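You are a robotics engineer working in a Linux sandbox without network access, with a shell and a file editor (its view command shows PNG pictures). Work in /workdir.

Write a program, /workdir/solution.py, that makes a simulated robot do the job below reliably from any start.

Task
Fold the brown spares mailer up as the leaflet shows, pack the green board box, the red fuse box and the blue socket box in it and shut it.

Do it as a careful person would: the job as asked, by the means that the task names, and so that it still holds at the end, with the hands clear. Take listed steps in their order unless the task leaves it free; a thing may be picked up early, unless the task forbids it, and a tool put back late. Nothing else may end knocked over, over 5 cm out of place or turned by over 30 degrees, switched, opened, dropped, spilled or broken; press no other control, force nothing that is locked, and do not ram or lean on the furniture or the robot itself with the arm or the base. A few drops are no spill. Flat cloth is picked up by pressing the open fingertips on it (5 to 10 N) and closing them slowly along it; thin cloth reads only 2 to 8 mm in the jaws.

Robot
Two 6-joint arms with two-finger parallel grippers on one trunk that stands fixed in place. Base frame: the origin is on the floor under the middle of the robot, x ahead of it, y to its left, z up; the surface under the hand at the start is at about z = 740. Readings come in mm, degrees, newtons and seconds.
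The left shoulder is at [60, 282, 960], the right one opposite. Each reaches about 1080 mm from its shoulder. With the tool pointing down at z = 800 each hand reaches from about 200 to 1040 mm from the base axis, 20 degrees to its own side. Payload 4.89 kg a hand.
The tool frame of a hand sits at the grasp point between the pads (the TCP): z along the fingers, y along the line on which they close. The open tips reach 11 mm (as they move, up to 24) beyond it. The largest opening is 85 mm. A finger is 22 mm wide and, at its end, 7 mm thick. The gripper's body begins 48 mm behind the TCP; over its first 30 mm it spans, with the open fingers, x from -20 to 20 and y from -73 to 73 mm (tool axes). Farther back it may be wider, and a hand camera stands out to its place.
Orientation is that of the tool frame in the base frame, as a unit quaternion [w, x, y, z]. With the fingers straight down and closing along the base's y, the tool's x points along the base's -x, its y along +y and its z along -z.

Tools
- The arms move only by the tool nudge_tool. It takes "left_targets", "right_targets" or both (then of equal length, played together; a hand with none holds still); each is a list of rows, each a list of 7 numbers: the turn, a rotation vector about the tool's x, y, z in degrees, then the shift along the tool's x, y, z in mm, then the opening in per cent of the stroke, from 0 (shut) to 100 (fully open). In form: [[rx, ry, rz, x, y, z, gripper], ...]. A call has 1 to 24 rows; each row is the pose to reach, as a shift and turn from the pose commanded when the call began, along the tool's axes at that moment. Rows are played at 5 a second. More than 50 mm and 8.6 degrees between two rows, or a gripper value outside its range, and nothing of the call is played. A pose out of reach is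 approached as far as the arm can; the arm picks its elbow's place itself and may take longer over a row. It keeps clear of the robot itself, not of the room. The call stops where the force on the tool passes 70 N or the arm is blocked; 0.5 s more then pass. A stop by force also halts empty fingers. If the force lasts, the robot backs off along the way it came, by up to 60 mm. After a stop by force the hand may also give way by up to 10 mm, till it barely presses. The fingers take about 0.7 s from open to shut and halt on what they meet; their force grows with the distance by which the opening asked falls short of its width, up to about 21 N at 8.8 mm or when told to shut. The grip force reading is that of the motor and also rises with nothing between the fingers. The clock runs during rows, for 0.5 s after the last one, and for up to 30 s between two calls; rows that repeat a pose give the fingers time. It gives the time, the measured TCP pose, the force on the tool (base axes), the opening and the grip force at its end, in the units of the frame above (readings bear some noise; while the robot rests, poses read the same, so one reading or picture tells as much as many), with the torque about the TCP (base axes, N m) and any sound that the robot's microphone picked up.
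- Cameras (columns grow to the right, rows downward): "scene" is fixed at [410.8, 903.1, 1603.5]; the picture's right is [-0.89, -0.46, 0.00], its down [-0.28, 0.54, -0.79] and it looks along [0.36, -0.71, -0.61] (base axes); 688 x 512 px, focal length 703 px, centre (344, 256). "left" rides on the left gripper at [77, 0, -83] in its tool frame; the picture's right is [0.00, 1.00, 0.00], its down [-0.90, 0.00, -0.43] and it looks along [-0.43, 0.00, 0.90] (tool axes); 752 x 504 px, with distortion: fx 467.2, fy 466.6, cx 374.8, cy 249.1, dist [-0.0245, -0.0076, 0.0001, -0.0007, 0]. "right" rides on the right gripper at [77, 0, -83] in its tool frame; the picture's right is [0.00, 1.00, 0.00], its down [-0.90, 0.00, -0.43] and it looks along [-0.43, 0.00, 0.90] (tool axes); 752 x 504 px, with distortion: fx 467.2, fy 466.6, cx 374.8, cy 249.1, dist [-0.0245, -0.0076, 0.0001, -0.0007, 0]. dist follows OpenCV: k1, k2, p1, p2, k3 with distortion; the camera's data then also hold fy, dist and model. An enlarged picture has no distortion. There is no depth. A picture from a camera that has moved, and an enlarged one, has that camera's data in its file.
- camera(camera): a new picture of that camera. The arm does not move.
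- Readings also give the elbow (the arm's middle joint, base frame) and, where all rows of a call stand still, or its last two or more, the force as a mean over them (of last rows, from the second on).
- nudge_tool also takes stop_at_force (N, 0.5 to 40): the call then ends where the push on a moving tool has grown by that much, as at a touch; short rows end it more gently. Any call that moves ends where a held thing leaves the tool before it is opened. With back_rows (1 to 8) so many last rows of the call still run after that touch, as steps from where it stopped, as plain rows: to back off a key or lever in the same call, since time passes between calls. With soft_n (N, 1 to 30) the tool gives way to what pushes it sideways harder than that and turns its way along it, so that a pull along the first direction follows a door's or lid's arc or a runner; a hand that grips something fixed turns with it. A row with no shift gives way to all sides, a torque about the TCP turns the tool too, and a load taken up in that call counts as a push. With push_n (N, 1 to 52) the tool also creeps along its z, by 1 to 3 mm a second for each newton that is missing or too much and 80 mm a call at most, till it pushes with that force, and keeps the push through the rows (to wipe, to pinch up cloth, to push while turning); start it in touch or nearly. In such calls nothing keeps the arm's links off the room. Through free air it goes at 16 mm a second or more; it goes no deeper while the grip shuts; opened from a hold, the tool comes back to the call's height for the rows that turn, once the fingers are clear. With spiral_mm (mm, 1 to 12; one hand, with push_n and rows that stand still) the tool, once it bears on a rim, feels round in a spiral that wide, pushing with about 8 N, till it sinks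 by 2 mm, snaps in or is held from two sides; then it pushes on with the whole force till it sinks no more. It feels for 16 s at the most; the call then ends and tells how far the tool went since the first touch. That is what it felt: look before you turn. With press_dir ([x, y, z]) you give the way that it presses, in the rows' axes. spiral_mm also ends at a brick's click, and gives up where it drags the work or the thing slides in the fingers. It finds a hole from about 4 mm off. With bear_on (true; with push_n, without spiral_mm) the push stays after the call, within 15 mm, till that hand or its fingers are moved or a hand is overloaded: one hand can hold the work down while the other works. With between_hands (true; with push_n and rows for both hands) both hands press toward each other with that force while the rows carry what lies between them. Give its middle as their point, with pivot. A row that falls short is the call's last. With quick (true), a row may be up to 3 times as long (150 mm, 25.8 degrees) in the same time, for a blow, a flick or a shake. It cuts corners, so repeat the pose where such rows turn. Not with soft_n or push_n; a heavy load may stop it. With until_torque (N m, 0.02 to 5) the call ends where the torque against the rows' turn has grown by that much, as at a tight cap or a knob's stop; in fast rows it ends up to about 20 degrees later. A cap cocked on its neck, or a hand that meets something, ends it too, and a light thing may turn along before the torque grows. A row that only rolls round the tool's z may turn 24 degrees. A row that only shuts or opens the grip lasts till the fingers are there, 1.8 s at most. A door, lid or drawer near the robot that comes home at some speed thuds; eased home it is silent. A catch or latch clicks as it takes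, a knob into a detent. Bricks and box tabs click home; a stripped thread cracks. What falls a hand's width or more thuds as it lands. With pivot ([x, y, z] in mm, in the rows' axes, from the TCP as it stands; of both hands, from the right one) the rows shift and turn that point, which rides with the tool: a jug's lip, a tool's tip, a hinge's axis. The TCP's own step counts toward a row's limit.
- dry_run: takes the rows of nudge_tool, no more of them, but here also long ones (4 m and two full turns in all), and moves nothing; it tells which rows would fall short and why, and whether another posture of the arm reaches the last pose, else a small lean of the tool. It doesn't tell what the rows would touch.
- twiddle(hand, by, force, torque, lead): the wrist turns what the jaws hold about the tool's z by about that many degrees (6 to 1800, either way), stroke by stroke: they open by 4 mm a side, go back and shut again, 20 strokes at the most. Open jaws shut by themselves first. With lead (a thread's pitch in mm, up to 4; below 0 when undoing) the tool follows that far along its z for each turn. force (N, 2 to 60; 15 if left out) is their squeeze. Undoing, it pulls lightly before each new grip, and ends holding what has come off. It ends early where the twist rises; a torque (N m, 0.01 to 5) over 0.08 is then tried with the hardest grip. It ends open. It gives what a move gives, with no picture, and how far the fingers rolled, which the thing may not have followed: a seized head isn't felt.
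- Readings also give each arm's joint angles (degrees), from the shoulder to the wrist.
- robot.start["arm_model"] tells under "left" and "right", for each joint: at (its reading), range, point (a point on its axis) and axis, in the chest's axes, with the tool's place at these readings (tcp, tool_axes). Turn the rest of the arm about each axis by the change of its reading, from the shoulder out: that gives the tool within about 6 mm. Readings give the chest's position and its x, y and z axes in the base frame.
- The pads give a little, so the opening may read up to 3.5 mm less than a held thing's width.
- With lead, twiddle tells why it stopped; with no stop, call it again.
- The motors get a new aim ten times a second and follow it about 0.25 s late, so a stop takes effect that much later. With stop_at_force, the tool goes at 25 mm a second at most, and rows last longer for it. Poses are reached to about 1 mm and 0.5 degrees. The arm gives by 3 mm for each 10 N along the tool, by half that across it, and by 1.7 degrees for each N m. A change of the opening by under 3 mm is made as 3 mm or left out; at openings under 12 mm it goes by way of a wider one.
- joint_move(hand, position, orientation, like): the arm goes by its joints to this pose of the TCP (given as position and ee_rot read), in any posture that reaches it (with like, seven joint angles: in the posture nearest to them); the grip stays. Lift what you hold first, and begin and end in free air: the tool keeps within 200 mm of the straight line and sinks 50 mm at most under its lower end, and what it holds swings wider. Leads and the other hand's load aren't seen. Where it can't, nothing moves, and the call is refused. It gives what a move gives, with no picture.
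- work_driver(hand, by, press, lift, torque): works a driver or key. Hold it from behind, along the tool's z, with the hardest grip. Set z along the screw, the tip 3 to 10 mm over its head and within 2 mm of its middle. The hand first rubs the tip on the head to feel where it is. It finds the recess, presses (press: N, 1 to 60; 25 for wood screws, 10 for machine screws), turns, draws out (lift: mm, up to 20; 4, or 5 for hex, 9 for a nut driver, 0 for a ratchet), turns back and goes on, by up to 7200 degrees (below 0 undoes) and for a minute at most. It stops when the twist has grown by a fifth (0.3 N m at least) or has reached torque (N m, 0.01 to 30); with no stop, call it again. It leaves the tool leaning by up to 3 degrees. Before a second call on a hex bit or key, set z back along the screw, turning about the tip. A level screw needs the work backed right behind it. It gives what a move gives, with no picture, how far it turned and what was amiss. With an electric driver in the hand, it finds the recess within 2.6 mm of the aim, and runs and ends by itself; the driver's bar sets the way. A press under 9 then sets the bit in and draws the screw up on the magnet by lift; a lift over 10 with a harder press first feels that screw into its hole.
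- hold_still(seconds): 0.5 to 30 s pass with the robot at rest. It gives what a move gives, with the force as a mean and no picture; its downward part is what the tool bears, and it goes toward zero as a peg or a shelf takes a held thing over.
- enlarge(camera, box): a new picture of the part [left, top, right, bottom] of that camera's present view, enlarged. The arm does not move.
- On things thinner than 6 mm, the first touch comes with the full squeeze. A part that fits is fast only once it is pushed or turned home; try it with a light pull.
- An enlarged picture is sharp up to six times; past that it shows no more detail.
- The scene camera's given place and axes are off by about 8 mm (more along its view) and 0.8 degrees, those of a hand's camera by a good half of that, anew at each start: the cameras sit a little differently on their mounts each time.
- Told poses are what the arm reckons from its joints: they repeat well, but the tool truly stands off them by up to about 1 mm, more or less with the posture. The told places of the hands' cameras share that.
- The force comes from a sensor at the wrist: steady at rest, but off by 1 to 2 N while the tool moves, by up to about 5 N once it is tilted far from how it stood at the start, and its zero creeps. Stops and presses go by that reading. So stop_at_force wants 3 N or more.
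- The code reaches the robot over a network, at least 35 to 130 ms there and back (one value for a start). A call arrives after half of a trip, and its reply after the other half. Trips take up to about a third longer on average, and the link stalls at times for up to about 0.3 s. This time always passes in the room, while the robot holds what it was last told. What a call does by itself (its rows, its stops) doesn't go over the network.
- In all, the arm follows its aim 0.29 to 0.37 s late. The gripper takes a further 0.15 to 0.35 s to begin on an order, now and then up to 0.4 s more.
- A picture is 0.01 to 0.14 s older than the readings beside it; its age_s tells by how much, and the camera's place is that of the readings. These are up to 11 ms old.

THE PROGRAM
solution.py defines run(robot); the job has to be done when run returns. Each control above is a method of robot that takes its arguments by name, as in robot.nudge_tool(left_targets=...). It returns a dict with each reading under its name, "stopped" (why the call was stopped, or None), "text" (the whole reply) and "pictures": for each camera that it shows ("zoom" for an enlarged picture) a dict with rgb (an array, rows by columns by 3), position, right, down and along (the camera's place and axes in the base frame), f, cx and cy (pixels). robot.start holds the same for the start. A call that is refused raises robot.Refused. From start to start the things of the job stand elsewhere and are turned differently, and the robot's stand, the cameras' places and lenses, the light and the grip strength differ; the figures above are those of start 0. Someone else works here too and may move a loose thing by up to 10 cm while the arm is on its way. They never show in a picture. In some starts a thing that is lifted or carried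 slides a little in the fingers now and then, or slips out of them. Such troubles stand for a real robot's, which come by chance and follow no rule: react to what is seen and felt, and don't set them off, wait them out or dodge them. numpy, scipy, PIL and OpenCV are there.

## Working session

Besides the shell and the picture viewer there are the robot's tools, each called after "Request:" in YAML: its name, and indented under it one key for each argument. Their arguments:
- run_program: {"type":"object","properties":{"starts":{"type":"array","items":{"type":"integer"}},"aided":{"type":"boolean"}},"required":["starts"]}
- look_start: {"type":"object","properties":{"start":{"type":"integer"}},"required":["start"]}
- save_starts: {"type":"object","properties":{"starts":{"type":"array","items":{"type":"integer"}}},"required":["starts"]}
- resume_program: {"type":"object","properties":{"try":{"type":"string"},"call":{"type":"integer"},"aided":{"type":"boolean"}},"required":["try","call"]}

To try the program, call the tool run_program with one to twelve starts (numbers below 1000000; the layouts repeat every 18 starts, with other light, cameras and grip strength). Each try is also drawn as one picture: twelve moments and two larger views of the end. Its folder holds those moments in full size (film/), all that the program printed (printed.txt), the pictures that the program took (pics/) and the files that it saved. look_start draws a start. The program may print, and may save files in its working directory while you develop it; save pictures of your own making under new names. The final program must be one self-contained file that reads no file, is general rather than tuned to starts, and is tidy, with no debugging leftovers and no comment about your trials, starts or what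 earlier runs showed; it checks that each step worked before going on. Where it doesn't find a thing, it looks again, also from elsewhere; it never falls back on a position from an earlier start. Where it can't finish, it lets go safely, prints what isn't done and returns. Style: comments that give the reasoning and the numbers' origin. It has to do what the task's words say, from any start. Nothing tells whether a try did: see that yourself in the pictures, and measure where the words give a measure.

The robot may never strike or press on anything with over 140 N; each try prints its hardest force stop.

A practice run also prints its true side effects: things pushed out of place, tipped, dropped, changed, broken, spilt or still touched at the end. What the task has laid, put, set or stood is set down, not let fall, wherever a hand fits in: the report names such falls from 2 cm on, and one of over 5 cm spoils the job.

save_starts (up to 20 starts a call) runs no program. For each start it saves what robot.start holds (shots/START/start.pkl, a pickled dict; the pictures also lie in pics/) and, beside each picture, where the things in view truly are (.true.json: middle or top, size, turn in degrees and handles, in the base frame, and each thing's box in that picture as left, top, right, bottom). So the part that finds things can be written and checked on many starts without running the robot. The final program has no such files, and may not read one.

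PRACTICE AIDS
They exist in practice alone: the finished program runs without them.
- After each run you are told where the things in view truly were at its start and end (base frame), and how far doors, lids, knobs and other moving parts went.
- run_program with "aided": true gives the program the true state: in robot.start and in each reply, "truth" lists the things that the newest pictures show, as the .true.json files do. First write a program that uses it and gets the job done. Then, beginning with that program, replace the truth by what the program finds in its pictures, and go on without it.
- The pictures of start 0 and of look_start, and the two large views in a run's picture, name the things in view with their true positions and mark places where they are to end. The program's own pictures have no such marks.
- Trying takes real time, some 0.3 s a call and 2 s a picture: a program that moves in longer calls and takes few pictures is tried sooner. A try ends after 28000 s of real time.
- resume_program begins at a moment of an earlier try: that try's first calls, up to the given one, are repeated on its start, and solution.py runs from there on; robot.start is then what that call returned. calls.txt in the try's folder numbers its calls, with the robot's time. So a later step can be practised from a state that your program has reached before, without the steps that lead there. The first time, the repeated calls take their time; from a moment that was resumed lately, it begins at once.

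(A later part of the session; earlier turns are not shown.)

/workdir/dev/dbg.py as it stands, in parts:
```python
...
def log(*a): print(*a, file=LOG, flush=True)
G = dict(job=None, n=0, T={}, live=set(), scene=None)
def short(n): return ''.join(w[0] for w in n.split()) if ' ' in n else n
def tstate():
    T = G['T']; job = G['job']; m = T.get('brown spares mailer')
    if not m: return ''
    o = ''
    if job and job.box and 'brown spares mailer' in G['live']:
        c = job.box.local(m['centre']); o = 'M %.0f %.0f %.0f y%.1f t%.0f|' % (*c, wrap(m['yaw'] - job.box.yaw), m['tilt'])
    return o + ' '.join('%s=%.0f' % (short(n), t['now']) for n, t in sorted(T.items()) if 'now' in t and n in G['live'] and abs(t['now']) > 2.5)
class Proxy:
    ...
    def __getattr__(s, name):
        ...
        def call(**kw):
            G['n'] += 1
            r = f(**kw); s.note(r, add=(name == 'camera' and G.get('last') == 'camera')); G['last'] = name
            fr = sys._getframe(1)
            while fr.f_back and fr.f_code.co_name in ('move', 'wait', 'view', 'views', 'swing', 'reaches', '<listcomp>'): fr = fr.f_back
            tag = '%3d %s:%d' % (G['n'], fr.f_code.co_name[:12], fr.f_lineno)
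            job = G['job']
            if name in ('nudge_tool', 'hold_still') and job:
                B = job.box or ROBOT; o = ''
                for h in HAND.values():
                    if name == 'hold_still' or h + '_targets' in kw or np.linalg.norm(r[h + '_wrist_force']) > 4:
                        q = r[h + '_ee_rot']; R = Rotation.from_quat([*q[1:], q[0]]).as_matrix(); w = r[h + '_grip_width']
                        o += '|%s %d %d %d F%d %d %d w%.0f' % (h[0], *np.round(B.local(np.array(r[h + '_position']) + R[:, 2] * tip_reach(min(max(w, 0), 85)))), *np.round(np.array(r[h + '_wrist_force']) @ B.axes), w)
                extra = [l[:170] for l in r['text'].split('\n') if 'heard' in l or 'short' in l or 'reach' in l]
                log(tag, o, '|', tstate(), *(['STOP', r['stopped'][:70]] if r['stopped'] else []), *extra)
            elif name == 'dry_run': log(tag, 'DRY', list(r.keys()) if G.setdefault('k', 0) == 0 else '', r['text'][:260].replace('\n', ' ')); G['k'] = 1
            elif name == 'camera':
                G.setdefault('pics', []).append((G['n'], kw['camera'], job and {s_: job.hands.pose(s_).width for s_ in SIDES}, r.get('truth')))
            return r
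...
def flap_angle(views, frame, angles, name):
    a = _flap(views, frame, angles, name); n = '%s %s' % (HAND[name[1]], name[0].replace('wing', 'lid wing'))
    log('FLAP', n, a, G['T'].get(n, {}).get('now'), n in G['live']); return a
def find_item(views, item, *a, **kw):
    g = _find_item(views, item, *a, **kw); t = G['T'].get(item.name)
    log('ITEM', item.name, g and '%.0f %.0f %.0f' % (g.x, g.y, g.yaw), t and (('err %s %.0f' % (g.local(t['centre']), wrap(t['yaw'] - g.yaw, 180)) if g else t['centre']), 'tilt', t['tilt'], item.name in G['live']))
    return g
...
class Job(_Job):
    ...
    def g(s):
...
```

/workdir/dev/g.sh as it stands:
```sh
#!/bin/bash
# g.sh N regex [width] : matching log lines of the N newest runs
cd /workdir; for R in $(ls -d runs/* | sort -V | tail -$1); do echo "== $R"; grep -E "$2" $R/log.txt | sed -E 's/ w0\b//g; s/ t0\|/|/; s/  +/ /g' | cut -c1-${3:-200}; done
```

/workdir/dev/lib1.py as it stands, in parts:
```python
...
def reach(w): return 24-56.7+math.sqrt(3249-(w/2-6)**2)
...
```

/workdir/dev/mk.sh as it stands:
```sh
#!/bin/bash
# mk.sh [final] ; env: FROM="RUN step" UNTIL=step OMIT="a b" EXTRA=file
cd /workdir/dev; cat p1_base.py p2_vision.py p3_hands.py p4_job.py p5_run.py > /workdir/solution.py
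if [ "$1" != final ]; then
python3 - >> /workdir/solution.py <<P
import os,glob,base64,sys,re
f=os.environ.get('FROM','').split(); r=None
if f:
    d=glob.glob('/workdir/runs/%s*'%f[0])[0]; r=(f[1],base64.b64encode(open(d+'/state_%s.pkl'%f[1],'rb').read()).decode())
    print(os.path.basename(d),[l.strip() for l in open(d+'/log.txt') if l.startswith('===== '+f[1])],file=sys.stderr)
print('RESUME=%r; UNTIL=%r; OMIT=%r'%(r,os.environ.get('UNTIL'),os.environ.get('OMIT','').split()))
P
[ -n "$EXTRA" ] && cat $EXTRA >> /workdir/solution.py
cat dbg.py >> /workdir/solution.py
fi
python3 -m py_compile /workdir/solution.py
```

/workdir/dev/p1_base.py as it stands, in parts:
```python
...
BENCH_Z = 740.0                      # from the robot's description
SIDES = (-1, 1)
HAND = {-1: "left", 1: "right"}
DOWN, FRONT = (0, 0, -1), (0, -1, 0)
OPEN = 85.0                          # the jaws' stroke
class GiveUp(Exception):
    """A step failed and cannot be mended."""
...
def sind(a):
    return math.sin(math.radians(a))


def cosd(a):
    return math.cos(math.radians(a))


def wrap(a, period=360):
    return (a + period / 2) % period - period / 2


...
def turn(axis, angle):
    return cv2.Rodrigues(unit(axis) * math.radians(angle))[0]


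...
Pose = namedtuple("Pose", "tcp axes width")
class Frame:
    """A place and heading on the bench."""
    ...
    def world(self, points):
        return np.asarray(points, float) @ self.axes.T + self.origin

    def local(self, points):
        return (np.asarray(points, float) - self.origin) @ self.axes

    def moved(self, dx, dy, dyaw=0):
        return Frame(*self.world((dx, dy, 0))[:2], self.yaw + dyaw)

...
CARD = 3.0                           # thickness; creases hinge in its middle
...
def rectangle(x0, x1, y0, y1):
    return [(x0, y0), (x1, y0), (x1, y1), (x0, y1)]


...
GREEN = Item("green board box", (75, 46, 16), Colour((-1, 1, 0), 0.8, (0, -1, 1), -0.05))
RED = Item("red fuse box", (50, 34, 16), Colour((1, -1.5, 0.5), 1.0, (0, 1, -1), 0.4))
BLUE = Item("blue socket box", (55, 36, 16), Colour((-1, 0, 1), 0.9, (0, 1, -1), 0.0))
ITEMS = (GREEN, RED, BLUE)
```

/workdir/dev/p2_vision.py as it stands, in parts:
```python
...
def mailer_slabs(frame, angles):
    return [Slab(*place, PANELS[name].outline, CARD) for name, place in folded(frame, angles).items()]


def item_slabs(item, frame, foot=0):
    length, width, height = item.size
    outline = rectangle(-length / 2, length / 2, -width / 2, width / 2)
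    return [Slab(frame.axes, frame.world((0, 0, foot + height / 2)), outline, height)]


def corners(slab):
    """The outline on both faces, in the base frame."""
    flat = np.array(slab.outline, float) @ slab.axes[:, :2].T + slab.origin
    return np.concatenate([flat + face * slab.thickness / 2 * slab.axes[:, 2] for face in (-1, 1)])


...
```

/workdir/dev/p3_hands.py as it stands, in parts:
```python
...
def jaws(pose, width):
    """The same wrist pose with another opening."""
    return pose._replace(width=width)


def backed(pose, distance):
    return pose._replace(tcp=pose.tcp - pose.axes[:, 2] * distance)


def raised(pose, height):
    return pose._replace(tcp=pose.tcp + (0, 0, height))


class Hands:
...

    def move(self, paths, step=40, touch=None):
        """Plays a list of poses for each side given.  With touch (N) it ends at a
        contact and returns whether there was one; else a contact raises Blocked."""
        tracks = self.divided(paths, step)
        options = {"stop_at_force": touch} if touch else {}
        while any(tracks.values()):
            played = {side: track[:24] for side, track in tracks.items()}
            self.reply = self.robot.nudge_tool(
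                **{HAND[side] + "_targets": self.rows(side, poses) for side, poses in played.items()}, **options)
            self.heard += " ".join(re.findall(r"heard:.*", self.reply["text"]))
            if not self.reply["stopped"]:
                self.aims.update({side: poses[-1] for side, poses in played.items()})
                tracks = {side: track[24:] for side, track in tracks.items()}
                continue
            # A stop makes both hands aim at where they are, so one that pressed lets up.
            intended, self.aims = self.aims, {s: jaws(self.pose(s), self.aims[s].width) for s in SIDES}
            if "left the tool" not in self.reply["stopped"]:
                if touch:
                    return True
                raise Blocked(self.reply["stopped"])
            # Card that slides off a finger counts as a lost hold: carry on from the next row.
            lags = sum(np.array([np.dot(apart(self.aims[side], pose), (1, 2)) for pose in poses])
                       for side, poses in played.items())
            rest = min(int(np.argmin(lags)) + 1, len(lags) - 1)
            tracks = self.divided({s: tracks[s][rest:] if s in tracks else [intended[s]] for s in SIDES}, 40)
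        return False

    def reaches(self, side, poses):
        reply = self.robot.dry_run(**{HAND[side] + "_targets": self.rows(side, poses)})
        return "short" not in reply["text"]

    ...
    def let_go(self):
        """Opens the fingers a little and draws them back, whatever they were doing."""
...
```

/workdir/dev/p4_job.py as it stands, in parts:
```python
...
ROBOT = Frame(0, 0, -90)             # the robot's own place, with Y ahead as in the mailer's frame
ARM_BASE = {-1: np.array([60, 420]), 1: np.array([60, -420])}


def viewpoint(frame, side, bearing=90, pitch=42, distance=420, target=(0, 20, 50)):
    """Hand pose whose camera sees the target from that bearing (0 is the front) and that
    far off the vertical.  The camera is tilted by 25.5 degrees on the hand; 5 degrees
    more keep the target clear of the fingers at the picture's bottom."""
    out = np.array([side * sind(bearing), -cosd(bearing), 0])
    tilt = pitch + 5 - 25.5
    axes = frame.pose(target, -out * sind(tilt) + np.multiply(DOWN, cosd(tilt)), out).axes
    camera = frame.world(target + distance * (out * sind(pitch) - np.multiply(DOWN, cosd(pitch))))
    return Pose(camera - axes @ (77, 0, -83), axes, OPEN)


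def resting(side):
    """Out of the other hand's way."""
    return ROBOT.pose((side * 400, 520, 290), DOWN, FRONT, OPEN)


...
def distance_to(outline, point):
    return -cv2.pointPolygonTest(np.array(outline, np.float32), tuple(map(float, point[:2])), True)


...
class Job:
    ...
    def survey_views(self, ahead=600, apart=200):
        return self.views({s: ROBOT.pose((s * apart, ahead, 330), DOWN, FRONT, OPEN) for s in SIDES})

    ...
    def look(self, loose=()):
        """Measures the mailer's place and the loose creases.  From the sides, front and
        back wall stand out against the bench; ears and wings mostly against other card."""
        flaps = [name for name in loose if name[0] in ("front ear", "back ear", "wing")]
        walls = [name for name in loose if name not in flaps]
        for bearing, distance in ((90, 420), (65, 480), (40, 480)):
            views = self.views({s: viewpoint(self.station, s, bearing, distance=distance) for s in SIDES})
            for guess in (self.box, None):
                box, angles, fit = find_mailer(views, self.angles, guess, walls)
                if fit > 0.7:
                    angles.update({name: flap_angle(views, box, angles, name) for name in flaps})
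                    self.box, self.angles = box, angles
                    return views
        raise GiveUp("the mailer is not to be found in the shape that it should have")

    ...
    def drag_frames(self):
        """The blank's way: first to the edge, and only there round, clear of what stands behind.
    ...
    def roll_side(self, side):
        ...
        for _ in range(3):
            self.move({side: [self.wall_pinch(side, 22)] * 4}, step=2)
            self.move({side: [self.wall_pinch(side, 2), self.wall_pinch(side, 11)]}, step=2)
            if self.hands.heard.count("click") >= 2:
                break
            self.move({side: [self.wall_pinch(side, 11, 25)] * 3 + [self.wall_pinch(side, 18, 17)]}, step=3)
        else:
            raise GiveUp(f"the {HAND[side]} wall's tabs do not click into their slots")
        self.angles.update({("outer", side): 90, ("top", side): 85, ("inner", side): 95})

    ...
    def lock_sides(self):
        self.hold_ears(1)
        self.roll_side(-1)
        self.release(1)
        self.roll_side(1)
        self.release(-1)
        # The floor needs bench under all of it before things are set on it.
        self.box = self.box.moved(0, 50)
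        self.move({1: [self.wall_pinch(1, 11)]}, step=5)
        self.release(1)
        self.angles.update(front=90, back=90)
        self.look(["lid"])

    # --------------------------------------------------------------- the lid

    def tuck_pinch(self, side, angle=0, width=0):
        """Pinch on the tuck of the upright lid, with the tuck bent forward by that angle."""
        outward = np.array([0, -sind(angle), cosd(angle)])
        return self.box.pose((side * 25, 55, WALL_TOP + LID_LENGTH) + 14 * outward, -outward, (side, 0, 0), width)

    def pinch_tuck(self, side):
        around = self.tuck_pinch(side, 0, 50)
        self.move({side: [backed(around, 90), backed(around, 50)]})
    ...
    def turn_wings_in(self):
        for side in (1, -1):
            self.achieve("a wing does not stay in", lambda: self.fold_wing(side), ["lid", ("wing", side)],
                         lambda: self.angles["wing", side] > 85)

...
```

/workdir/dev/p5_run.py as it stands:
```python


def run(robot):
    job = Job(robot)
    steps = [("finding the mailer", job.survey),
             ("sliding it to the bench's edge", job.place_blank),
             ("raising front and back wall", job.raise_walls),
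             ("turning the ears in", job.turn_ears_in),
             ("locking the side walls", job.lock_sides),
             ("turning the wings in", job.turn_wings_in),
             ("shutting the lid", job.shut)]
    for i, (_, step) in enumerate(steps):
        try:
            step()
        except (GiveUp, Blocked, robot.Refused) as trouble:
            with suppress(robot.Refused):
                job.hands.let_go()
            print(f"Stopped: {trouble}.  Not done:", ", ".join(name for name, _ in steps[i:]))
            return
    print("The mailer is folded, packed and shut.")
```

View /tmp/s.png

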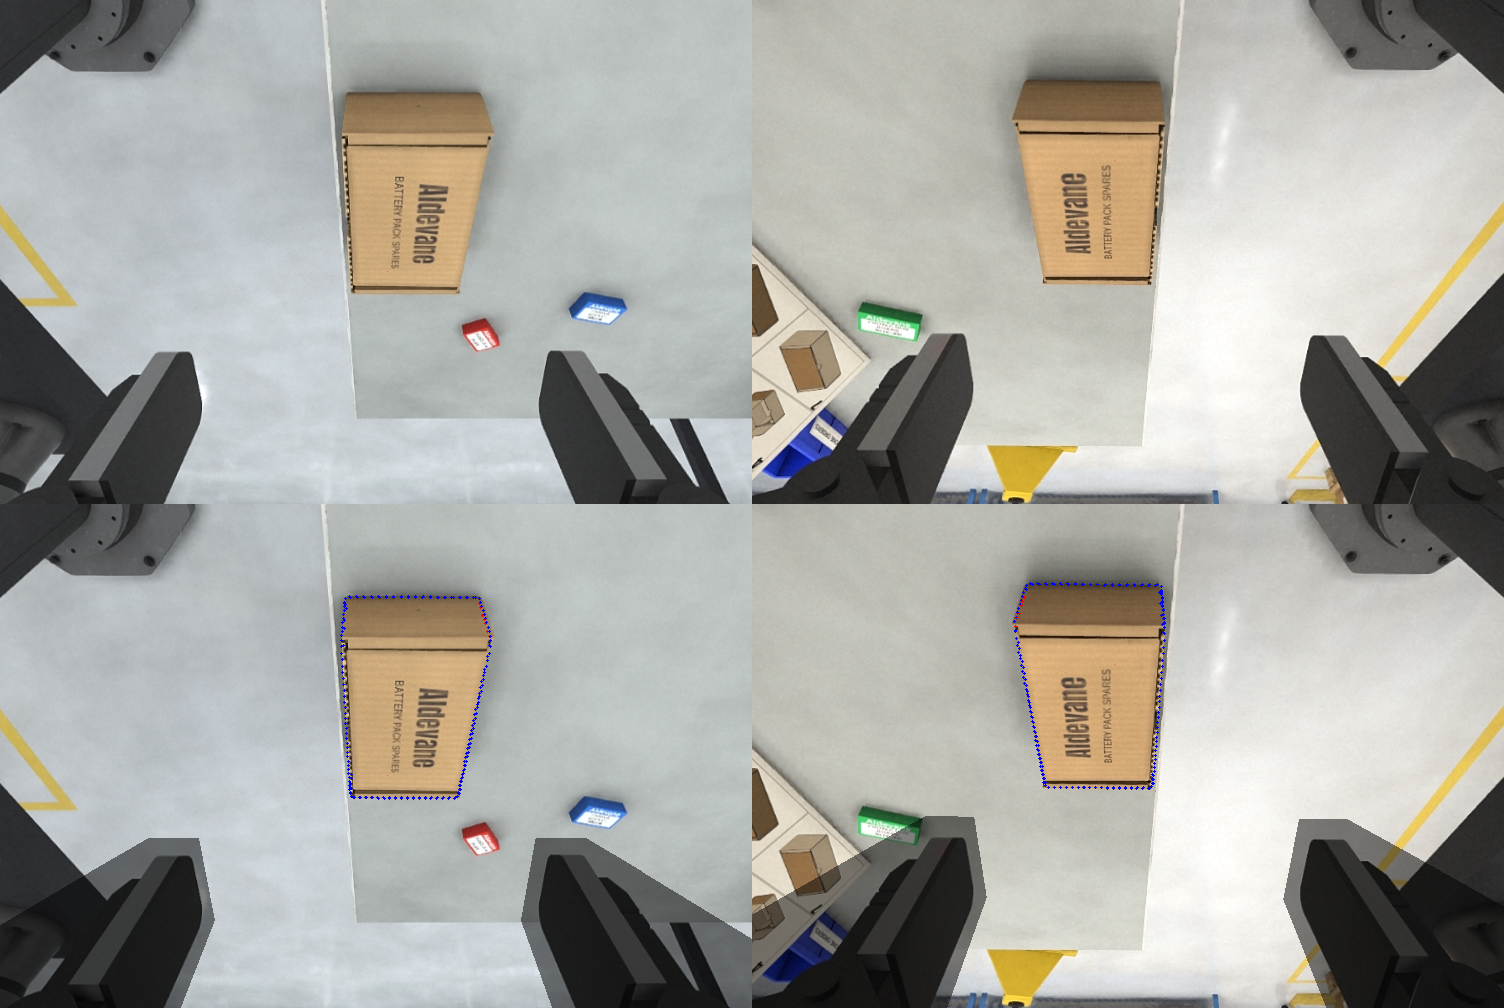

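```bash
cd /workdir; python3 - <<'E'
s=open('dev/p4_job.py').read()
pack='''    # ------------------------------------------------------------- the boxes

    def search(self, item):
        """Looks for a box all over the bench, from one place after another."""
        for ahead, apart in ((600, 200), (700, 340), (500, 340), (720, 130)):
            place = find_item(self.survey_views(ahead, apart), item)
            if place:
                return place
        raise GiveUp(f"the {item.name} is not to be found")

    def side_for(self, place):
        return 1 if self.station.local(place.origin)[0] > 0 else -1

    def grips(self, item, spans, tilts):
        """Grips across these sides of the box that the hand reaches and has room for."""
        place = self.places[item]
        side = self.side_for(place)
        outward = math.degrees(math.atan2(*(place.origin[:2] - ARM_BASE[side])[::-1]))
        others = [corners(*item_slabs(other, frame))[:4, :2] for other, frame in self.places.items() if other != item]
        for tilt in tilts:
            grips = [Grip(side, 90 * k, item.size[k % 2], tilt) for k in range(4) if item.size[k % 2] in spans]
            # Best with the camera toward the arm's base: leaning that way adds to the reach.
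            for grip in sorted(grips, key=lambda g: abs(wrap(place.yaw + g.turn + 90 - outward)))[:len(spans)]:
                frame = place.moved(0, 0, grip.turn)
                fingers = frame.world([(s * (grip.span / 2 + 14), 0, 0) for s in SIDES])
                pose = grip_pose(frame, grip)
                if (all(distance_to(outline, finger) > 14 for outline in others for finger in fingers)
                        and self.hands.reaches(side, [backed(pose, 110), raised(pose, CARRY + 10), pose])):
                    yield grip

    def packing_grip(self, item):
        slot = SLOTS[item]
        return next(self.grips(item, [slot.span], [slot.tilt]), None)

    def beside(self, side, pose, height):
        """The pose shifted out to that side of the mailer, from where it is reached in a straight line."""
        x, y, _ = self.station.local(pose.tcp)
        return pose._replace(tcp=self.station.world((side * max(side * x, 290), y - 40, height)))

    def pick(self, item, grip):
        """Takes the box after a last look from above.  Returns its frame in the grip, or
        None if it is not where it was or not in the jaws."""
        side, place = grip.side, self.places[item]
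        hover = jaws(backed(grip_pose(place.moved(0, 0, grip.turn), grip), 110), OPEN)
        self.move({s: [resting(s)] for s in SIDES})
        self.move({side: [self.beside(side, hover, 170), hover]})
        seen = find_item([self.hands.view(side)], item)
        if seen and np.linalg.norm(seen.origin - place.origin) < 20 and abs(wrap(seen.yaw - place.yaw, 180)) < 20:
            frame = Frame(seen.x, seen.y, place.yaw + wrap(seen.yaw - place.yaw, 180) + grip.turn)
            pose = grip_pose(frame, grip)
            around = jaws(pose, min(grip.span + 16, OPEN))
            self.move({side: [backed(around, 35)]})
            if not self.move({side: [around]}, step=5, touch=6):
                self.move({side: [jaws(pose, grip.span - 10)] * 5})
                if abs(self.hands.pose(side).width - grip.span) < 5:
                    return frame
            self.move({side: [jaws(self.hands.aims[side], around.width)] * 3 + [hover]}, step=15)
        self.move({side: [self.beside(side, hover, 170), resting(side)]})
        self.places[item] = self.search(item)
        return None

    def carry(self, grip, poses, step=25):
        self.move({grip.side: [jaws(pose, grip.span - 10) for pose in poses]}, step=step, laden=True)

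    def set_down(self, grip, pose):
        """Lowers the box from just above that pose until it touches, and lets go."""
        side = grip.side
        self.move({side: [jaws(raised(pose, -6), grip.span - 10)]}, step=2, touch=4)
        eased = jaws(self.hands.aims[side], grip.span + 8)
        self.move({side: [eased] * 4 + [backed(eased, 30)]}, step=10)

    def keep_clear(self):
        """Outlines, in the station's frame, that the blank and the hands will sweep."""
        zones = [rectangle(-280, 280, -120, 100), rectangle(-215, 215, 100, 160), rectangle(-150, 150, 100, 285),
                 rectangle(0, self.lifter * 250, 220, 280)]
        if not self.angles:
            zones += [self.station.local(corners(slab))[:len(slab.outline), :2]
                      for frame in self.drag_frames()[::2] for slab in mailer_slabs(frame, {})]
        return zones

    def room(self, item, point, zones):
        """How far the box would lie from all those outlines."""
        return min(distance_to(zone, point) for zone in zones) - math.hypot(*item.size[:2]) / 2

    def park(self, item):
        """Moves a box to the nearest free place that is in easy reach.  One try."""
        grip = next(self.grips(item, item.size[:2], (0, 20, 30, 40)), None)
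        if grip is None:
            raise GiveUp(f"the {item.name} is out of reach")
        side, here, zones = grip.side, self.station.local(self.places[item].origin), self.keep_clear()
        others = [frame.origin for other, frame in self.places.items() if other != item]
        # Not much farther out than it lay or the hands work anyway: the bench may end there.
        spots = [self.station.world((side * x, y, 0))
                 for x in np.arange(200, max(340, abs(here[0]) + 20), 20) for y in range(60, 420, 20)
                 if self.room(item, (side * x, y), zones) > 25]
        spots = [spot for spot in spots if np.linalg.norm(spot[:2] - ARM_BASE[side]) < 840
                 and all(np.linalg.norm(spot - other) > 110 for other in others)]
        if not spots:
            raise GiveUp(f"there is no room to put the {item.name} aside")
        spot = min(spots, key=lambda spot: np.linalg.norm(spot - self.places[item].origin))
        frame = self.pick(item, grip)
        if frame:
            start, end = grip_pose(frame, grip), grip_pose(Frame(*spot[:2], frame.yaw), grip)
            self.carry(grip, [raised(start, CARRY), raised(end, CARRY), raised(end, 6)], step=15)
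            self.set_down(grip, end)
            self.move({side: [backed(self.hands.aims[side], 80), resting(side)]})
            self.places[item] = Frame(*spot[:2], frame.yaw - grip.turn)

    def recover(self, item):
        """After a knock or a slip: hands clear, and where is the box now?"""
        self.hands.let_go()
        self.places[item] = self.search(item)

    def clear_bench(self):
        """Boxes that lie in the way or far out are moved now, while nothing stands up."""
        self.places = {item: place or self.search(item) for item, place in self.places.items()}

        def in_the_way(item):
            return self.room(item, self.station.local(self.places[item].origin), self.keep_clear()) < 10

        def crowding(side):
            self.lifter = side
            return sum(map(in_the_way, ITEMS))

        self.lifter = min(SIDES, key=crowding)
        for item in sorted(ITEMS, key=lambda item: self.station.local(self.places[item].origin)[1]):
            for attempt in range(6):
                if not in_the_way(item) and self.packing_grip(item):
                    break
                try:
                    self.park(item)
                except Blocked:
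                    self.recover(item)
            else:
                raise GiveUp(f"the {item.name} cannot be put aside")

    def stow(self, item, grip, frame):
        """Carries the box low up to the mailer, lifts it over the side wall and sets it on the floor."""
        side, slot = grip.side, SLOTS[item]
        flat = grip_pose(self.box.moved(slot.x, slot.y), grip)
        # The hand is too wide to stand upright near a side wall, so it leans toward the
        # middle and sets the box on its edge; from there that tips flat by a few mm.
        tip = turn(self.box.axes[:, 1], -math.copysign(14, slot.x))
        foot = self.box.world((slot.x, slot.y, 0))
        rise = CARD + grip.span / 2 * sind(14)
        down = Pose(foot + tip @ (flat.tcp - foot) + (0, 0, rise), tip @ flat.axes, grip.span)
        lifted = raised(grip_pose(frame, grip), CARRY)
        outside = grip_pose(self.box.moved(side * 190, -30), grip)
        self.carry(grip, [lifted], step=10)
        self.carry(grip, [self.beside(side, lifted, lifted.tcp[2] - BENCH_Z), raised(outside, CARRY)])
        self.carry(grip, [raised(outside, 78), raised(grip_pose(self.box.moved(slot.x, -15), grip), 78),
                          raised(down, 55)], step=20)
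        self.carry(grip, [raised(down, 8)], step=10)
        self.set_down(grip, down)
        self.move({side: [raised(self.hands.aims[side], 50), raised(outside, 150), resting(side)]})

    def look_inside(self):
        """Which boxes lie in the mailer, and where."""
        self.move({s: [resting(s)] for s in SIDES})
        above = self.box.pose((0, 10, 270), DOWN, FRONT, OPEN)
        self.move({1: [raised(above, 20), above]})
        view = self.hands.view(1)
        self.move({1: [raised(above, 20), resting(1)]})
        found = {item: find_item([view], item, CARD) for item in ITEMS}
        return {item: place for item, place in found.items()
                if place and np.all(abs(self.box.local(place.origin)[:2]) < (85, 52))}

    def pack(self):
        for item in ITEMS:
            for attempt in range(6):
                try:
                    grip = self.packing_grip(item)
                    frame = grip and self.pick(item, grip)
                    if frame:
                        self.stow(item, grip, frame)
                    elif not grip:
                        self.park(item)
                except Blocked:
                    self.hands.let_go()
                    frame = True
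                if frame:
                    self.look()
                    if item in self.look_inside():
                        del self.places[item]
                        break
                    self.places[item] = self.search(item)
            else:
                raise GiveUp(f"the {item.name} does not get into the mailer")

'''
s=s.replace("    # --------------------------------------------------------------- the lid\n",pack+"    # --------------------------------------------------------------- the lid\n")
s=s.replace('''def viewpoint(''','''CARRY = 26                           # a carried box clears a lying one (16 mm) and no more

# Where each box goes, the side it is gripped across (along X) and how far the hand leans to
# the front to pass the lid.  All stay clear of where the wings and the tuck come down.
Slot = namedtuple("Slot", "x y span tilt")
SLOTS = {GREEN: Slot(-38, 0, 46, 6), RED: Slot(36, -25, 50, 0), BLUE: Slot(36, 20, 55, 14)}
Grip = namedtuple("Grip", "side turn span tilt")


def grip_pose(frame, grip):
    """Jaws across the frame's X with the tips' lower corner 4 mm over the box's foot."""
    return frame.pose((0, 10 * sind(grip.tilt), 4 + 11 * sind(grip.tilt)),
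                      (0, sind(grip.tilt), -cosd(grip.tilt)), FRONT, grip.span)


def viewpoint(''',1).replace("[60, -420])}\n\n\nCARRY","[60, -420])}\nCARRY")
s=s.replace("self.box = self.box.moved(0, 50)","self.box = self.box.moved(0, 55)")
s=s.replace('''        flaps = [name for name in loose if name[0] in ("front ear", "back ear", "wing")]
        walls = [name for name in loose if name not in flaps]
''','''        walls = [name for name in loose if name in ("front", "back", "lid")]
        flaps = [name for name in loose if name not in ("front", "back")]
''')
s=s.replace('''        self.look(["lid"])
''','''        self.look()
''').replace('''["lid", ("wing", side)]''','''[("wing", side)]''').replace('("top", side): 85, ("inner", side): 95','("top", side): 81, ("inner", side): 99')
open('dev/p4_job.py','w').write(s)
s=open('dev/p3_hands.py').read()
s=s.replace("def move(self, paths, step=40, touch=None):","def move(self, paths, step=40, touch=None, laden=False):")
s=s.replace('''            if "left the tool" not in self.reply["stopped"]:''','''            if laden or "left the tool" not in self.reply["stopped"]:''')
open('dev/p3_hands.py','w').write(s)
s=open('dev/p5_run.py').read()
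s=s.replace('''             ("sliding it''','''             ("making room", job.clear_bench),
             ("sliding it''').replace('''             ("turning the wings''','''             ("packing the boxes", job.pack),
             ("turning the wings''')
open('dev/p5_run.py','w').write(s)
s=open('dev/dbg.py').read()
s=s.replace("n = '%s %s' % (HAND[name[1]], name[0].replace('wing', 'lid wing'))","n = name if name == 'lid' else '%s %s' % (HAND[name[1]], name[0].replace('wing', 'lid wing'))")
s=s.replace("""    return o + ' '.join('%s=%.0f' % (short(n), t['now']) for n, t in sorted(T.items()) if 'now' in t and n in G['live'] and abs(t['now']) > 2.5)""","""    A = {n: t['now'] for n, t in sorted(T.items()) if 'now' in t and n in G['live']}; old = G.setdefault('A', {})
    ch = {n: a for n, a in A.items() if abs(a - old.get(n, 0)) > 1.9}; old.update(ch)
    for it in ITEMS:
        t = T.get(it.name)
        if t and it.name in G['live'] and job and job.box:
            if np.linalg.norm(np.subtract(t['centre'], old.setdefault(it.name, t['centre']))) > 1.5:
                old[it.name] = t['centre']; o += ' %s(%d %d %d y%d t%d) ' % (it.name[0].upper(), *job.box.local(t['centre']), wrap(t['yaw'] - job.box.yaw, 180), t['tilt'])
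    return o + ' '.join('%s=%.0f' % (short(n), a) for n, a in ch.items())""")
s=s.replace("'move', 'wait', 'view', 'views', 'swing', 'reaches',","'move', 'wait', 'view', 'views', 'swing', 'reaches', 'carry',")
open('dev/dbg.py','w').write(s)
E
dev/mk.sh
```

```text
(no output)
```

Request:
run_program:
  starts: [0]
  aided: true

```text
start 0: the program ran to its end; ended at 581 s after 251 calls; force stops 0; side effects: none; picture: runs/033_start0/film.png
truly, at the start (base frame, mm): brown spares mailer middle [733.0, 28.0, 741.0], turned -97.0 degrees; green board box middle [936.0, 244.0, 748.0], turned 158.0 degrees; brown spares mailer inside top [737.0, 27.0, 743.0], turned -97.0 degrees; red fuse box middle [762.0, -258.0, 748.0], turned -60.0 degrees; blue socket box middle [898.0, -198.0, 748.0], turned -15.0 degrees; brown spares mailer right inner wall middle [709.0, -162.0, 741.0], turned to 0.0 degrees (shut 90.0, open 0.0); brown spares mailer left inner wall middle [758.0, 217.0, 741.0], turned to 0.0 degrees (shut 90.0, open 0.0); brown spares mailer left front ear middle [665.0, 151.0, 741.0], turned to -0.0 degrees (shut 90.0, open 0.0); brown spares mailer right wall top middle [713.0, -129.0, 741.0], turned to 0.0 degrees (shut 90.0, open 0.0); brown spares mailer right front ear middle [637.0, -75.0, 741.0], turned to -0.0 degrees (shut 90.0, open 0.0); brown spares mailer left wall top middle [753.0, 184.0, 741.0], turned to 0.0 degrees (shut 90.0, open 0.0); brown spares mailer right outer wall middle [718.0, -96.0, 741.0], turned to -0.0 degrees (shut 90.0, open 0.0); brown spares mailer left outer wall middle [749.0, 151.0, 741.0], turned to -0.0 degrees (shut 90.0, open 0.0); brown spares mailer right back ear middle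 [801.0, -96.0, 741.0], turned to 0.0 degrees (shut 90.0, open 0.0); brown spares mailer left back ear middle [830.0, 130.0, 741.0], turned to 0.0 degrees (shut 90.0, open 0.0); brown spares mailer front wall middle [650.0, 38.0, 741.0], turned to 0.0 degrees (shut 90.0, open 0.0)
truly, at the end (base frame, mm): brown spares mailer left wall top middle [658.0, 89.0, 803.0], turned to 80.4 degrees (shut 90.0, open 0.0); brown spares mailer right wall top middle [662.0, -91.0, 803.0], turned to 80.7 degrees (shut 90.0, open 0.0); brown spares mailer left lid wing middle [658.0, 78.0, 779.0], turned to 97.2 degrees (shut 90.0, open 0.0); brown spares mailer right lid wing middle [662.0, -80.0, 779.0], turned to 97.2 degrees (shut 90.0, open 0.0); brown spares mailer left outer wall middle [658.0, 92.0, 772.0], turned to 89.6 degrees (shut 90.0, open 0.0); brown spares mailer right outer wall middle [662.0, -94.0, 772.0], turned to 89.6 degrees (shut 90.0, open 0.0); brown spares mailer left inner wall middle [658.0, 85.0, 774.0], turned to 98.8 degrees (shut 90.0, open 0.0); brown spares mailer right inner wall middle [662.0, -87.0, 774.0], turned to 98.6 degrees (shut 90.0, open 0.0); brown spares mailer lid middle [660.0, -1.0, 801.0], turned to 90.0 degrees (shut 90.0, open 0.0); brown spares mailer tuck flap middle [608.0, -2.0, 773.0], turned to 89.6 degrees (shut 90.0, open 0.0); brown spares mailer front wall middle [605.0, -2.0, 772.0], turned to 89.2 degrees (shut 90.0, open 0.0); brown spares mailer back wall middle [713.0, 0.0, 772.0], turned to 91.1 degrees (shut 90.0, open 0.0)
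truly, parts that move: brown spares mailer right inner wall turns from 90 (shut) to 0 (open) degrees: 0 at the start, 0 to 109.1 on the way, 98.6 at the end; brown spares mailer left inner wall turns from 90 (shut) to 0 (open) degrees: 0 at the start, 0 to 109.3 on the way, 98.8 at the end; brown spares mailer left front ear turns from 90 (shut) to 0 (open) degrees: -0 at the start, -1.4 to 149.7 on the way, 89.5 at the end; brown spares mailer right wall top turns from 90 (shut) to 0 (open) degrees: 0 at the start, -0.5 to 98.3 on the way, 80.7 at the end; brown spares mailer right front ear turns from 90 (shut) to 0 (open) degrees: -0 at the start, -1.4 to 151.8 on the way, 89.5 at the end; brown spares mailer left wall top turns from 90 (shut) to 0 (open) degrees: 0 at the start, 0 to 98.1 on the way, 80.4 at the end; brown spares mailer right outer wall turns from 90 (shut) to 0 (open) degrees: -0 at the start, -0 to 89.9 on the way, 89.6 at the end; brown spares mailer left outer wall turns from 90 (shut) to 0 (open) degrees: -0 at the start, -0 to 90 on the way, 89.6 at the end
The mailer is folded, packed and shut.
```

```bash
cd /workdir; dev/g.sh 1 'DRY|=====|SEE|ITEM|FLAP|FAIL|STOP|pick|park|stow|set_down|let_go|Error|line' 260
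```

```text
== runs/033_start0
===== survey after call 0
SEE fit 0.98 at 736 28 -97.4 err [ 0.2 -2.5] 0.4 mounts [ 3.1 -0.4 2.1 0.4 -0.1 0.2] [-3.4 0.7 -1.5 0.1 0.2 -0.1] | t1.6
SEE fit 0.97 at 734 27 -97.3 err [-0.4 -1.3] 0.3 mounts [ 1.7 -2.3 1.3 0.4 0. 0.1] [-2.9 1.2 -2.9 0.2 0.2 -0.4] | t0.4
ITEM green board box 938 246 158 ('err [1.4 2.3 8. ] -0', 'tilt', 0, True)
ITEM red fuse box 763 -260 120 ('err [ 1.8 -0.3 8. ] 0', 'tilt', 0, True)
ITEM blue socket box 901 -199 164 ('err [ 3.3 -0.4 8. ] 1', 'tilt', 0, True)
===== clear_bench after call 9
 10 grips:982 DRY ['stopped', 'text', 'every row is in reach', 'truth', 'pictures'] every row is in reach
 11 grips:982 DRY every row is in reach
 12 grips:982 DRY every row is in reach
===== place_blank after call 12
SEE fit 0.98 at 609 6 -90.4 err [-0.9 -1.2] 0.4 | t0.1
SEE fit 0.98 at 600 3 -90.8 err [-0.5 -1.6] -0.2 | t0.1
===== raise_walls after call 29
SEE fit 0.97 at 600 1 -92.1 err [-0.4 -1.1] 0.1 back=82 | t0.1
SEE fit 0.96 at 602 1 -92.5 err [-0.4 -2.8] 0.5 back=82 front=79 | t0.1
===== turn_ears_in after call 57
SEE fit 0.98 at 597 2 -90.1 err [-0.1 -2. ] 0.1 back=74 front=80 | t0.2
FLAP right front ear 90 88.7 True
FLAP right back ear 82 82.0 True
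SEE fit 0.95 at 597 -0 -90.0 err [-0.3 -1.6] 0.0 back=71 front=80 | t0.1
FLAP left front ear 88 87.3 True
FLAP left back ear 82 81.2 True
===== lock_sides after call 87
SEE fit 0.97 at 656 0 -90.1 err [-0.6 -1.6] 0.1 | t0.1
===== pack after call 121
122 grips:982 DRY every row is in reach
123 pick:999 |l -400 -136 290 F1 1 -1 w85|r 400 -135 290 F0 1 0 w85 | M -1 -2 1 y0.1|
124 pick:1000 |l -251 271 125 F0 0 -1 w85 | M -1 -2 1 y0.1|
ITEM green board box 936 244 158 ('err [-0.4 0.3 8. ] -0', 'tilt', 0, True)
126 pick:1006 |l -246 277 43 F0 0 0 w62 | M -1 -2 1 y0.1| G(-216 220 8 y69 t0) 
127 pick:1007 |l -245 280 17 F0 1 1 w62 | M -1 -2 1 y0.1| STOP stopped in row 7 (left hand): the force on the tool changed by as much
128 pick:1011 |l -250 271 124 F0 1 0 w85 | M -1 -2 1 y0.1|
129 pick:1012 |l -397 -138 289 F0 0 -1 w85 | M -1 -2 1 y0.1|
ITEM green board box None ([877.0, 217.0, 748.0], 'tilt', 0, True)
ITEM green board box 878 217 159 ('err [1.2 0.9 8. ] 0', 'tilt', 0, True)
136 grips:982 DRY every row is in reach
137 pick:999 |l -399 -138 290 F1 1 0 w85|r 400 -135 289 F-1 0 0 w85 | M -1 -2 1 y0.1|
138 pick:1000 |l -223 212 125 F0 1 -1 w85 | M -1 -2 1 y0.1|
ITEM green board box 877 217 159 ('err [0.1 0.2 8. ] 0', 'tilt', 0, True)
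140 pick:1006 |l -219 219 44 F0 1 -1 w62 | M -1 -2 1 y0.1|
141 pick:1007 |l -217 222 9 F0 1 0 w62 | M -1 -2 1 y0.1|
142 pick:1008 |l -218 223 6 F0 1 -1 w45 | M -1 -2 1 y0.1| G(-218 221 8 y69 t0) 
143 stow:1103 |l -218 223 32 F0 0 0 w45 | M -1 -2 1 y0.1| G(-218 221 34 y69 t0) 
144 stow:1104 |l -190 -28 31 F0 1 -1 w45 | M -1 -2 1 y0.1| G(-189 -29 33 y-89 t0) 
145 stow:1105 |l -36 3 69 F0 1 -2 w45 | M -1 -2 1 y0.1| G(-36 0 71 y-89 t14) 
146 stow:1107 |l -37 3 21 F0 1 -1 w45 | M -1 -2 1 y0.1| G(-37 0 20 y-89 t14) 
147 set_down:1022 |l -36 3 19 F0 2 -1 w45 | M -1 -2 1 y0.1| G(-37 0 17 y-89 t14) STOP stopped in row 4 (left hand): the force on the tool changed by as much
148 set_down:1024 |l -29 -1 50 F0 2 -1 w54 | M -1 -2 1 y0.1| G(-38 0 11 y-89 t0) 
149 stow:1109 |l -398 -137 291 F0 1 0 w85 | M -1 -2 1 y0.1|
SEE fit 0.97 at 656 1 -90.1 err [-0.5 -1.5] 0.1 | t0.1
ITEM green board box 657 39 180 ('err [ 1.4 0.2 11. ] 0', 'tilt', 0, True)
ITEM red fuse box 762 -258 119 ('err [ 0.1 -0.5 8. ] 1', 'tilt', 0, True)
ITEM blue socket box None ([898.0, -198.0, 748.0], 'tilt', 0, True)
157 grips:982 DRY every row is in reach
158 pick:999 |l -400 -136 290 F0 1 0 w85|r 400 -135 290 F-1 0 1 w85 | M -0 -2 1 y0.1|
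159 pick:1000 |r 260 107 123 F0 0 1 w85 | M -0 -2 1 y0.1|
ITEM red fuse box 762 -258 119 ('err [-0.3 0.3 8. ] 1', 'tilt', 0, True)
161 pick:1006 |r 258 107 42 F0 0 1 w66 | M -0 -2 1 y0.1|
162 pick:1007 |r 258 107 8 F0 0 1 w66 | M -0 -2 1 y0.1|
163 pick:1008 |r 258 107 4 F0 0 2 w49 | M -0 -2 1 y0.1|
164 stow:1103 |r 258 107 29 F0 0 0 w49 | M -0 -2 1 y0.1| R(258 105 33 y30 t0) 
165 stow:1104 |r 190 -30 29 F0 0 0 w49 | M -0 -2 1 y0.1| R(190 -30 32 y0 t0) 
166 stow:1105 |r 35 -25 67 F0 0 0 w49 | M -0 -2 1 y0.1| R(34 -25 70 y0 t14) 
167 stow:1107 |r 35 -25 20 F-1 0 0 w49 | M -0 -2 1 y0.1| R(34 -25 23 y0 t14) 
168 set_down:1022 |r 35 -25 13 F-1 0 2 w49 | M -0 -2 1 y0.1| R(34 -25 16 y0 t14) STOP stopped in row 7 (right hand): the force on the tool changed by as muc
169 set_down:1024 |r 27 -25 43 F-1 0 0 w58 | M -0 -2 1 y0.1| R(35 -25 10 y0 t0) 
170 stow:1109 |r 399 -136 292 F0 0 1 w85 | M -0 -2 1 y0.1|
SEE fit 0.98 at 656 1 -89.9 err [-0.4 -1.6] -0.1 | t0.1
ITEM green board box 657 40 180 ('err [ 1.1 0.5 11. ] 0', 'tilt', 0, True)
ITEM red fuse box 631 -35 90 ('err [ 0.2 0.5 11. ] 0', 'tilt', 0, True)
ITEM blue socket box None ([898.0, -198.0, 748.0], 'tilt', 0, True)
178 grips:982 DRY every row is in reach
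179 pick:999 |l -399 -135 290 F0 0 0 w85|r 399 -136 292 F0 0 0 w85 | M -0 -2 1 y-0.1|
180 pick:1000 |r 226 237 122 F1 0 1 w85 | M -0 -2 1 y-0.1|
ITEM blue socket box 899 -198 164 ('err [0.9 0.4 8. ] 1', 'tilt', 0, True)
182 pick:1006 |r 206 241 44 F1 1 1 w71 | M -0 -2 1 y-0.1|
183 pick:1007 |r 198 243 10 F1 1 1 w71 | M -0 -2 1 y-0.1|
184 pick:1008 |r 197 243 6 F1 1 1 w54 | M -0 -2 1 y-0.1|
185 stow:1103 |r 197 243 32 F1 1 0 w54 | M -0 -2 1 y-0.1| B(198 242 34 y73 t0) 
186 stow:1104 |r 191 -28 33 F0 0 0 w54 | M -0 -2 1 y-0.1| B(190 -29 35 y0 t1) 
187 stow:1105 |r 34 22 71 F0 0 0 w54 | M -0 -2 1 y-0.1| B(33 20 73 y0 t14) 
188 stow:1107 |r 35 23 24 F0 0 0 w54 | M -0 -2 1 y-0.1| B(33 21 26 y0 t14) 
189 set_down:1022 |r 34 23 16 F0 0 1 w54 | M -0 -2 1 y-0.1| B(33 21 17 y0 t14) STOP stopped in row 7 (right hand): the force on the tool changed by as muc
190 set_down:1024 |r 27 15 46 F0 0 0 w64 | M -0 -2 1 y-0.1| B(35 21 11 y0 t0) 
191 stow:1109 |r 401 -134 290 F0 0 1 w85 | M -0 -2 1 y-0.1|
SEE fit 0.98 at 656 1 -90.1 err [-0.2 -1.6] 0.1 | t0.1
ITEM green board box 657 39 180 ('err [ 0.9 0. 11. ] 0', 'tilt', 0, True)
ITEM red fuse box 630 -36 90 ('err [ 0.7 0.4 11. ] -0', 'tilt', 0, True)
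ITEM blue socket box 678 -36 90 ('err [ 0.8 1.4 11. ] -0', 'tilt', 0, True)
===== turn_wings_in after call 198
SEE fit 0.97 at 657 0 -90.1 err [-0.5 -1.6] 0.1 | t0.1
FLAP right lid wing 96 97.3 True
SEE fit 0.96 at 657 0 -89.9 err [-0.6 -1.2] -0.1 | t0.1
FLAP left lid wing 98 97.3 True
===== shut after call 220
246 shut_lid:1221 |l -99 0 143 F0 0 0 w70|r 20 -44 156 F0 0 0 w76 | M 1 3 1 y0.9| STOP stopped in row 3 (left hand): the held thing left the tool; the comman
SEE fit 0.95 at 660 -1 -88.6 err [-0.4 0.3] -0.4 lid=81 | t0.1
FLAP lid 90 90.0 True
```

```bash
cd /workdir; python3 - <<'E'
s=open('dev/p3_hands.py').read()
s=s.replace('''        return "short" not in reply["text"]''','''        return "every row is in reach" in reply["text"]''')
open('dev/p3_hands.py','w').write(s)
s=open('dev/dbg.py').read()
s=s.replace("log(tag, 'DRY', list(r.keys()) if G.setdefault('k', 0) == 0 else '', r['text'][:260].replace('\\n', ' ')); G['k'] = 1","log(tag, 'DRY', r.get('every row is in reach'), r['text'][:260].replace('\\n', ' '))")
open('dev/dbg.py','w').write(s)
E
dev/mk.sh
```

```text
(no output)
```

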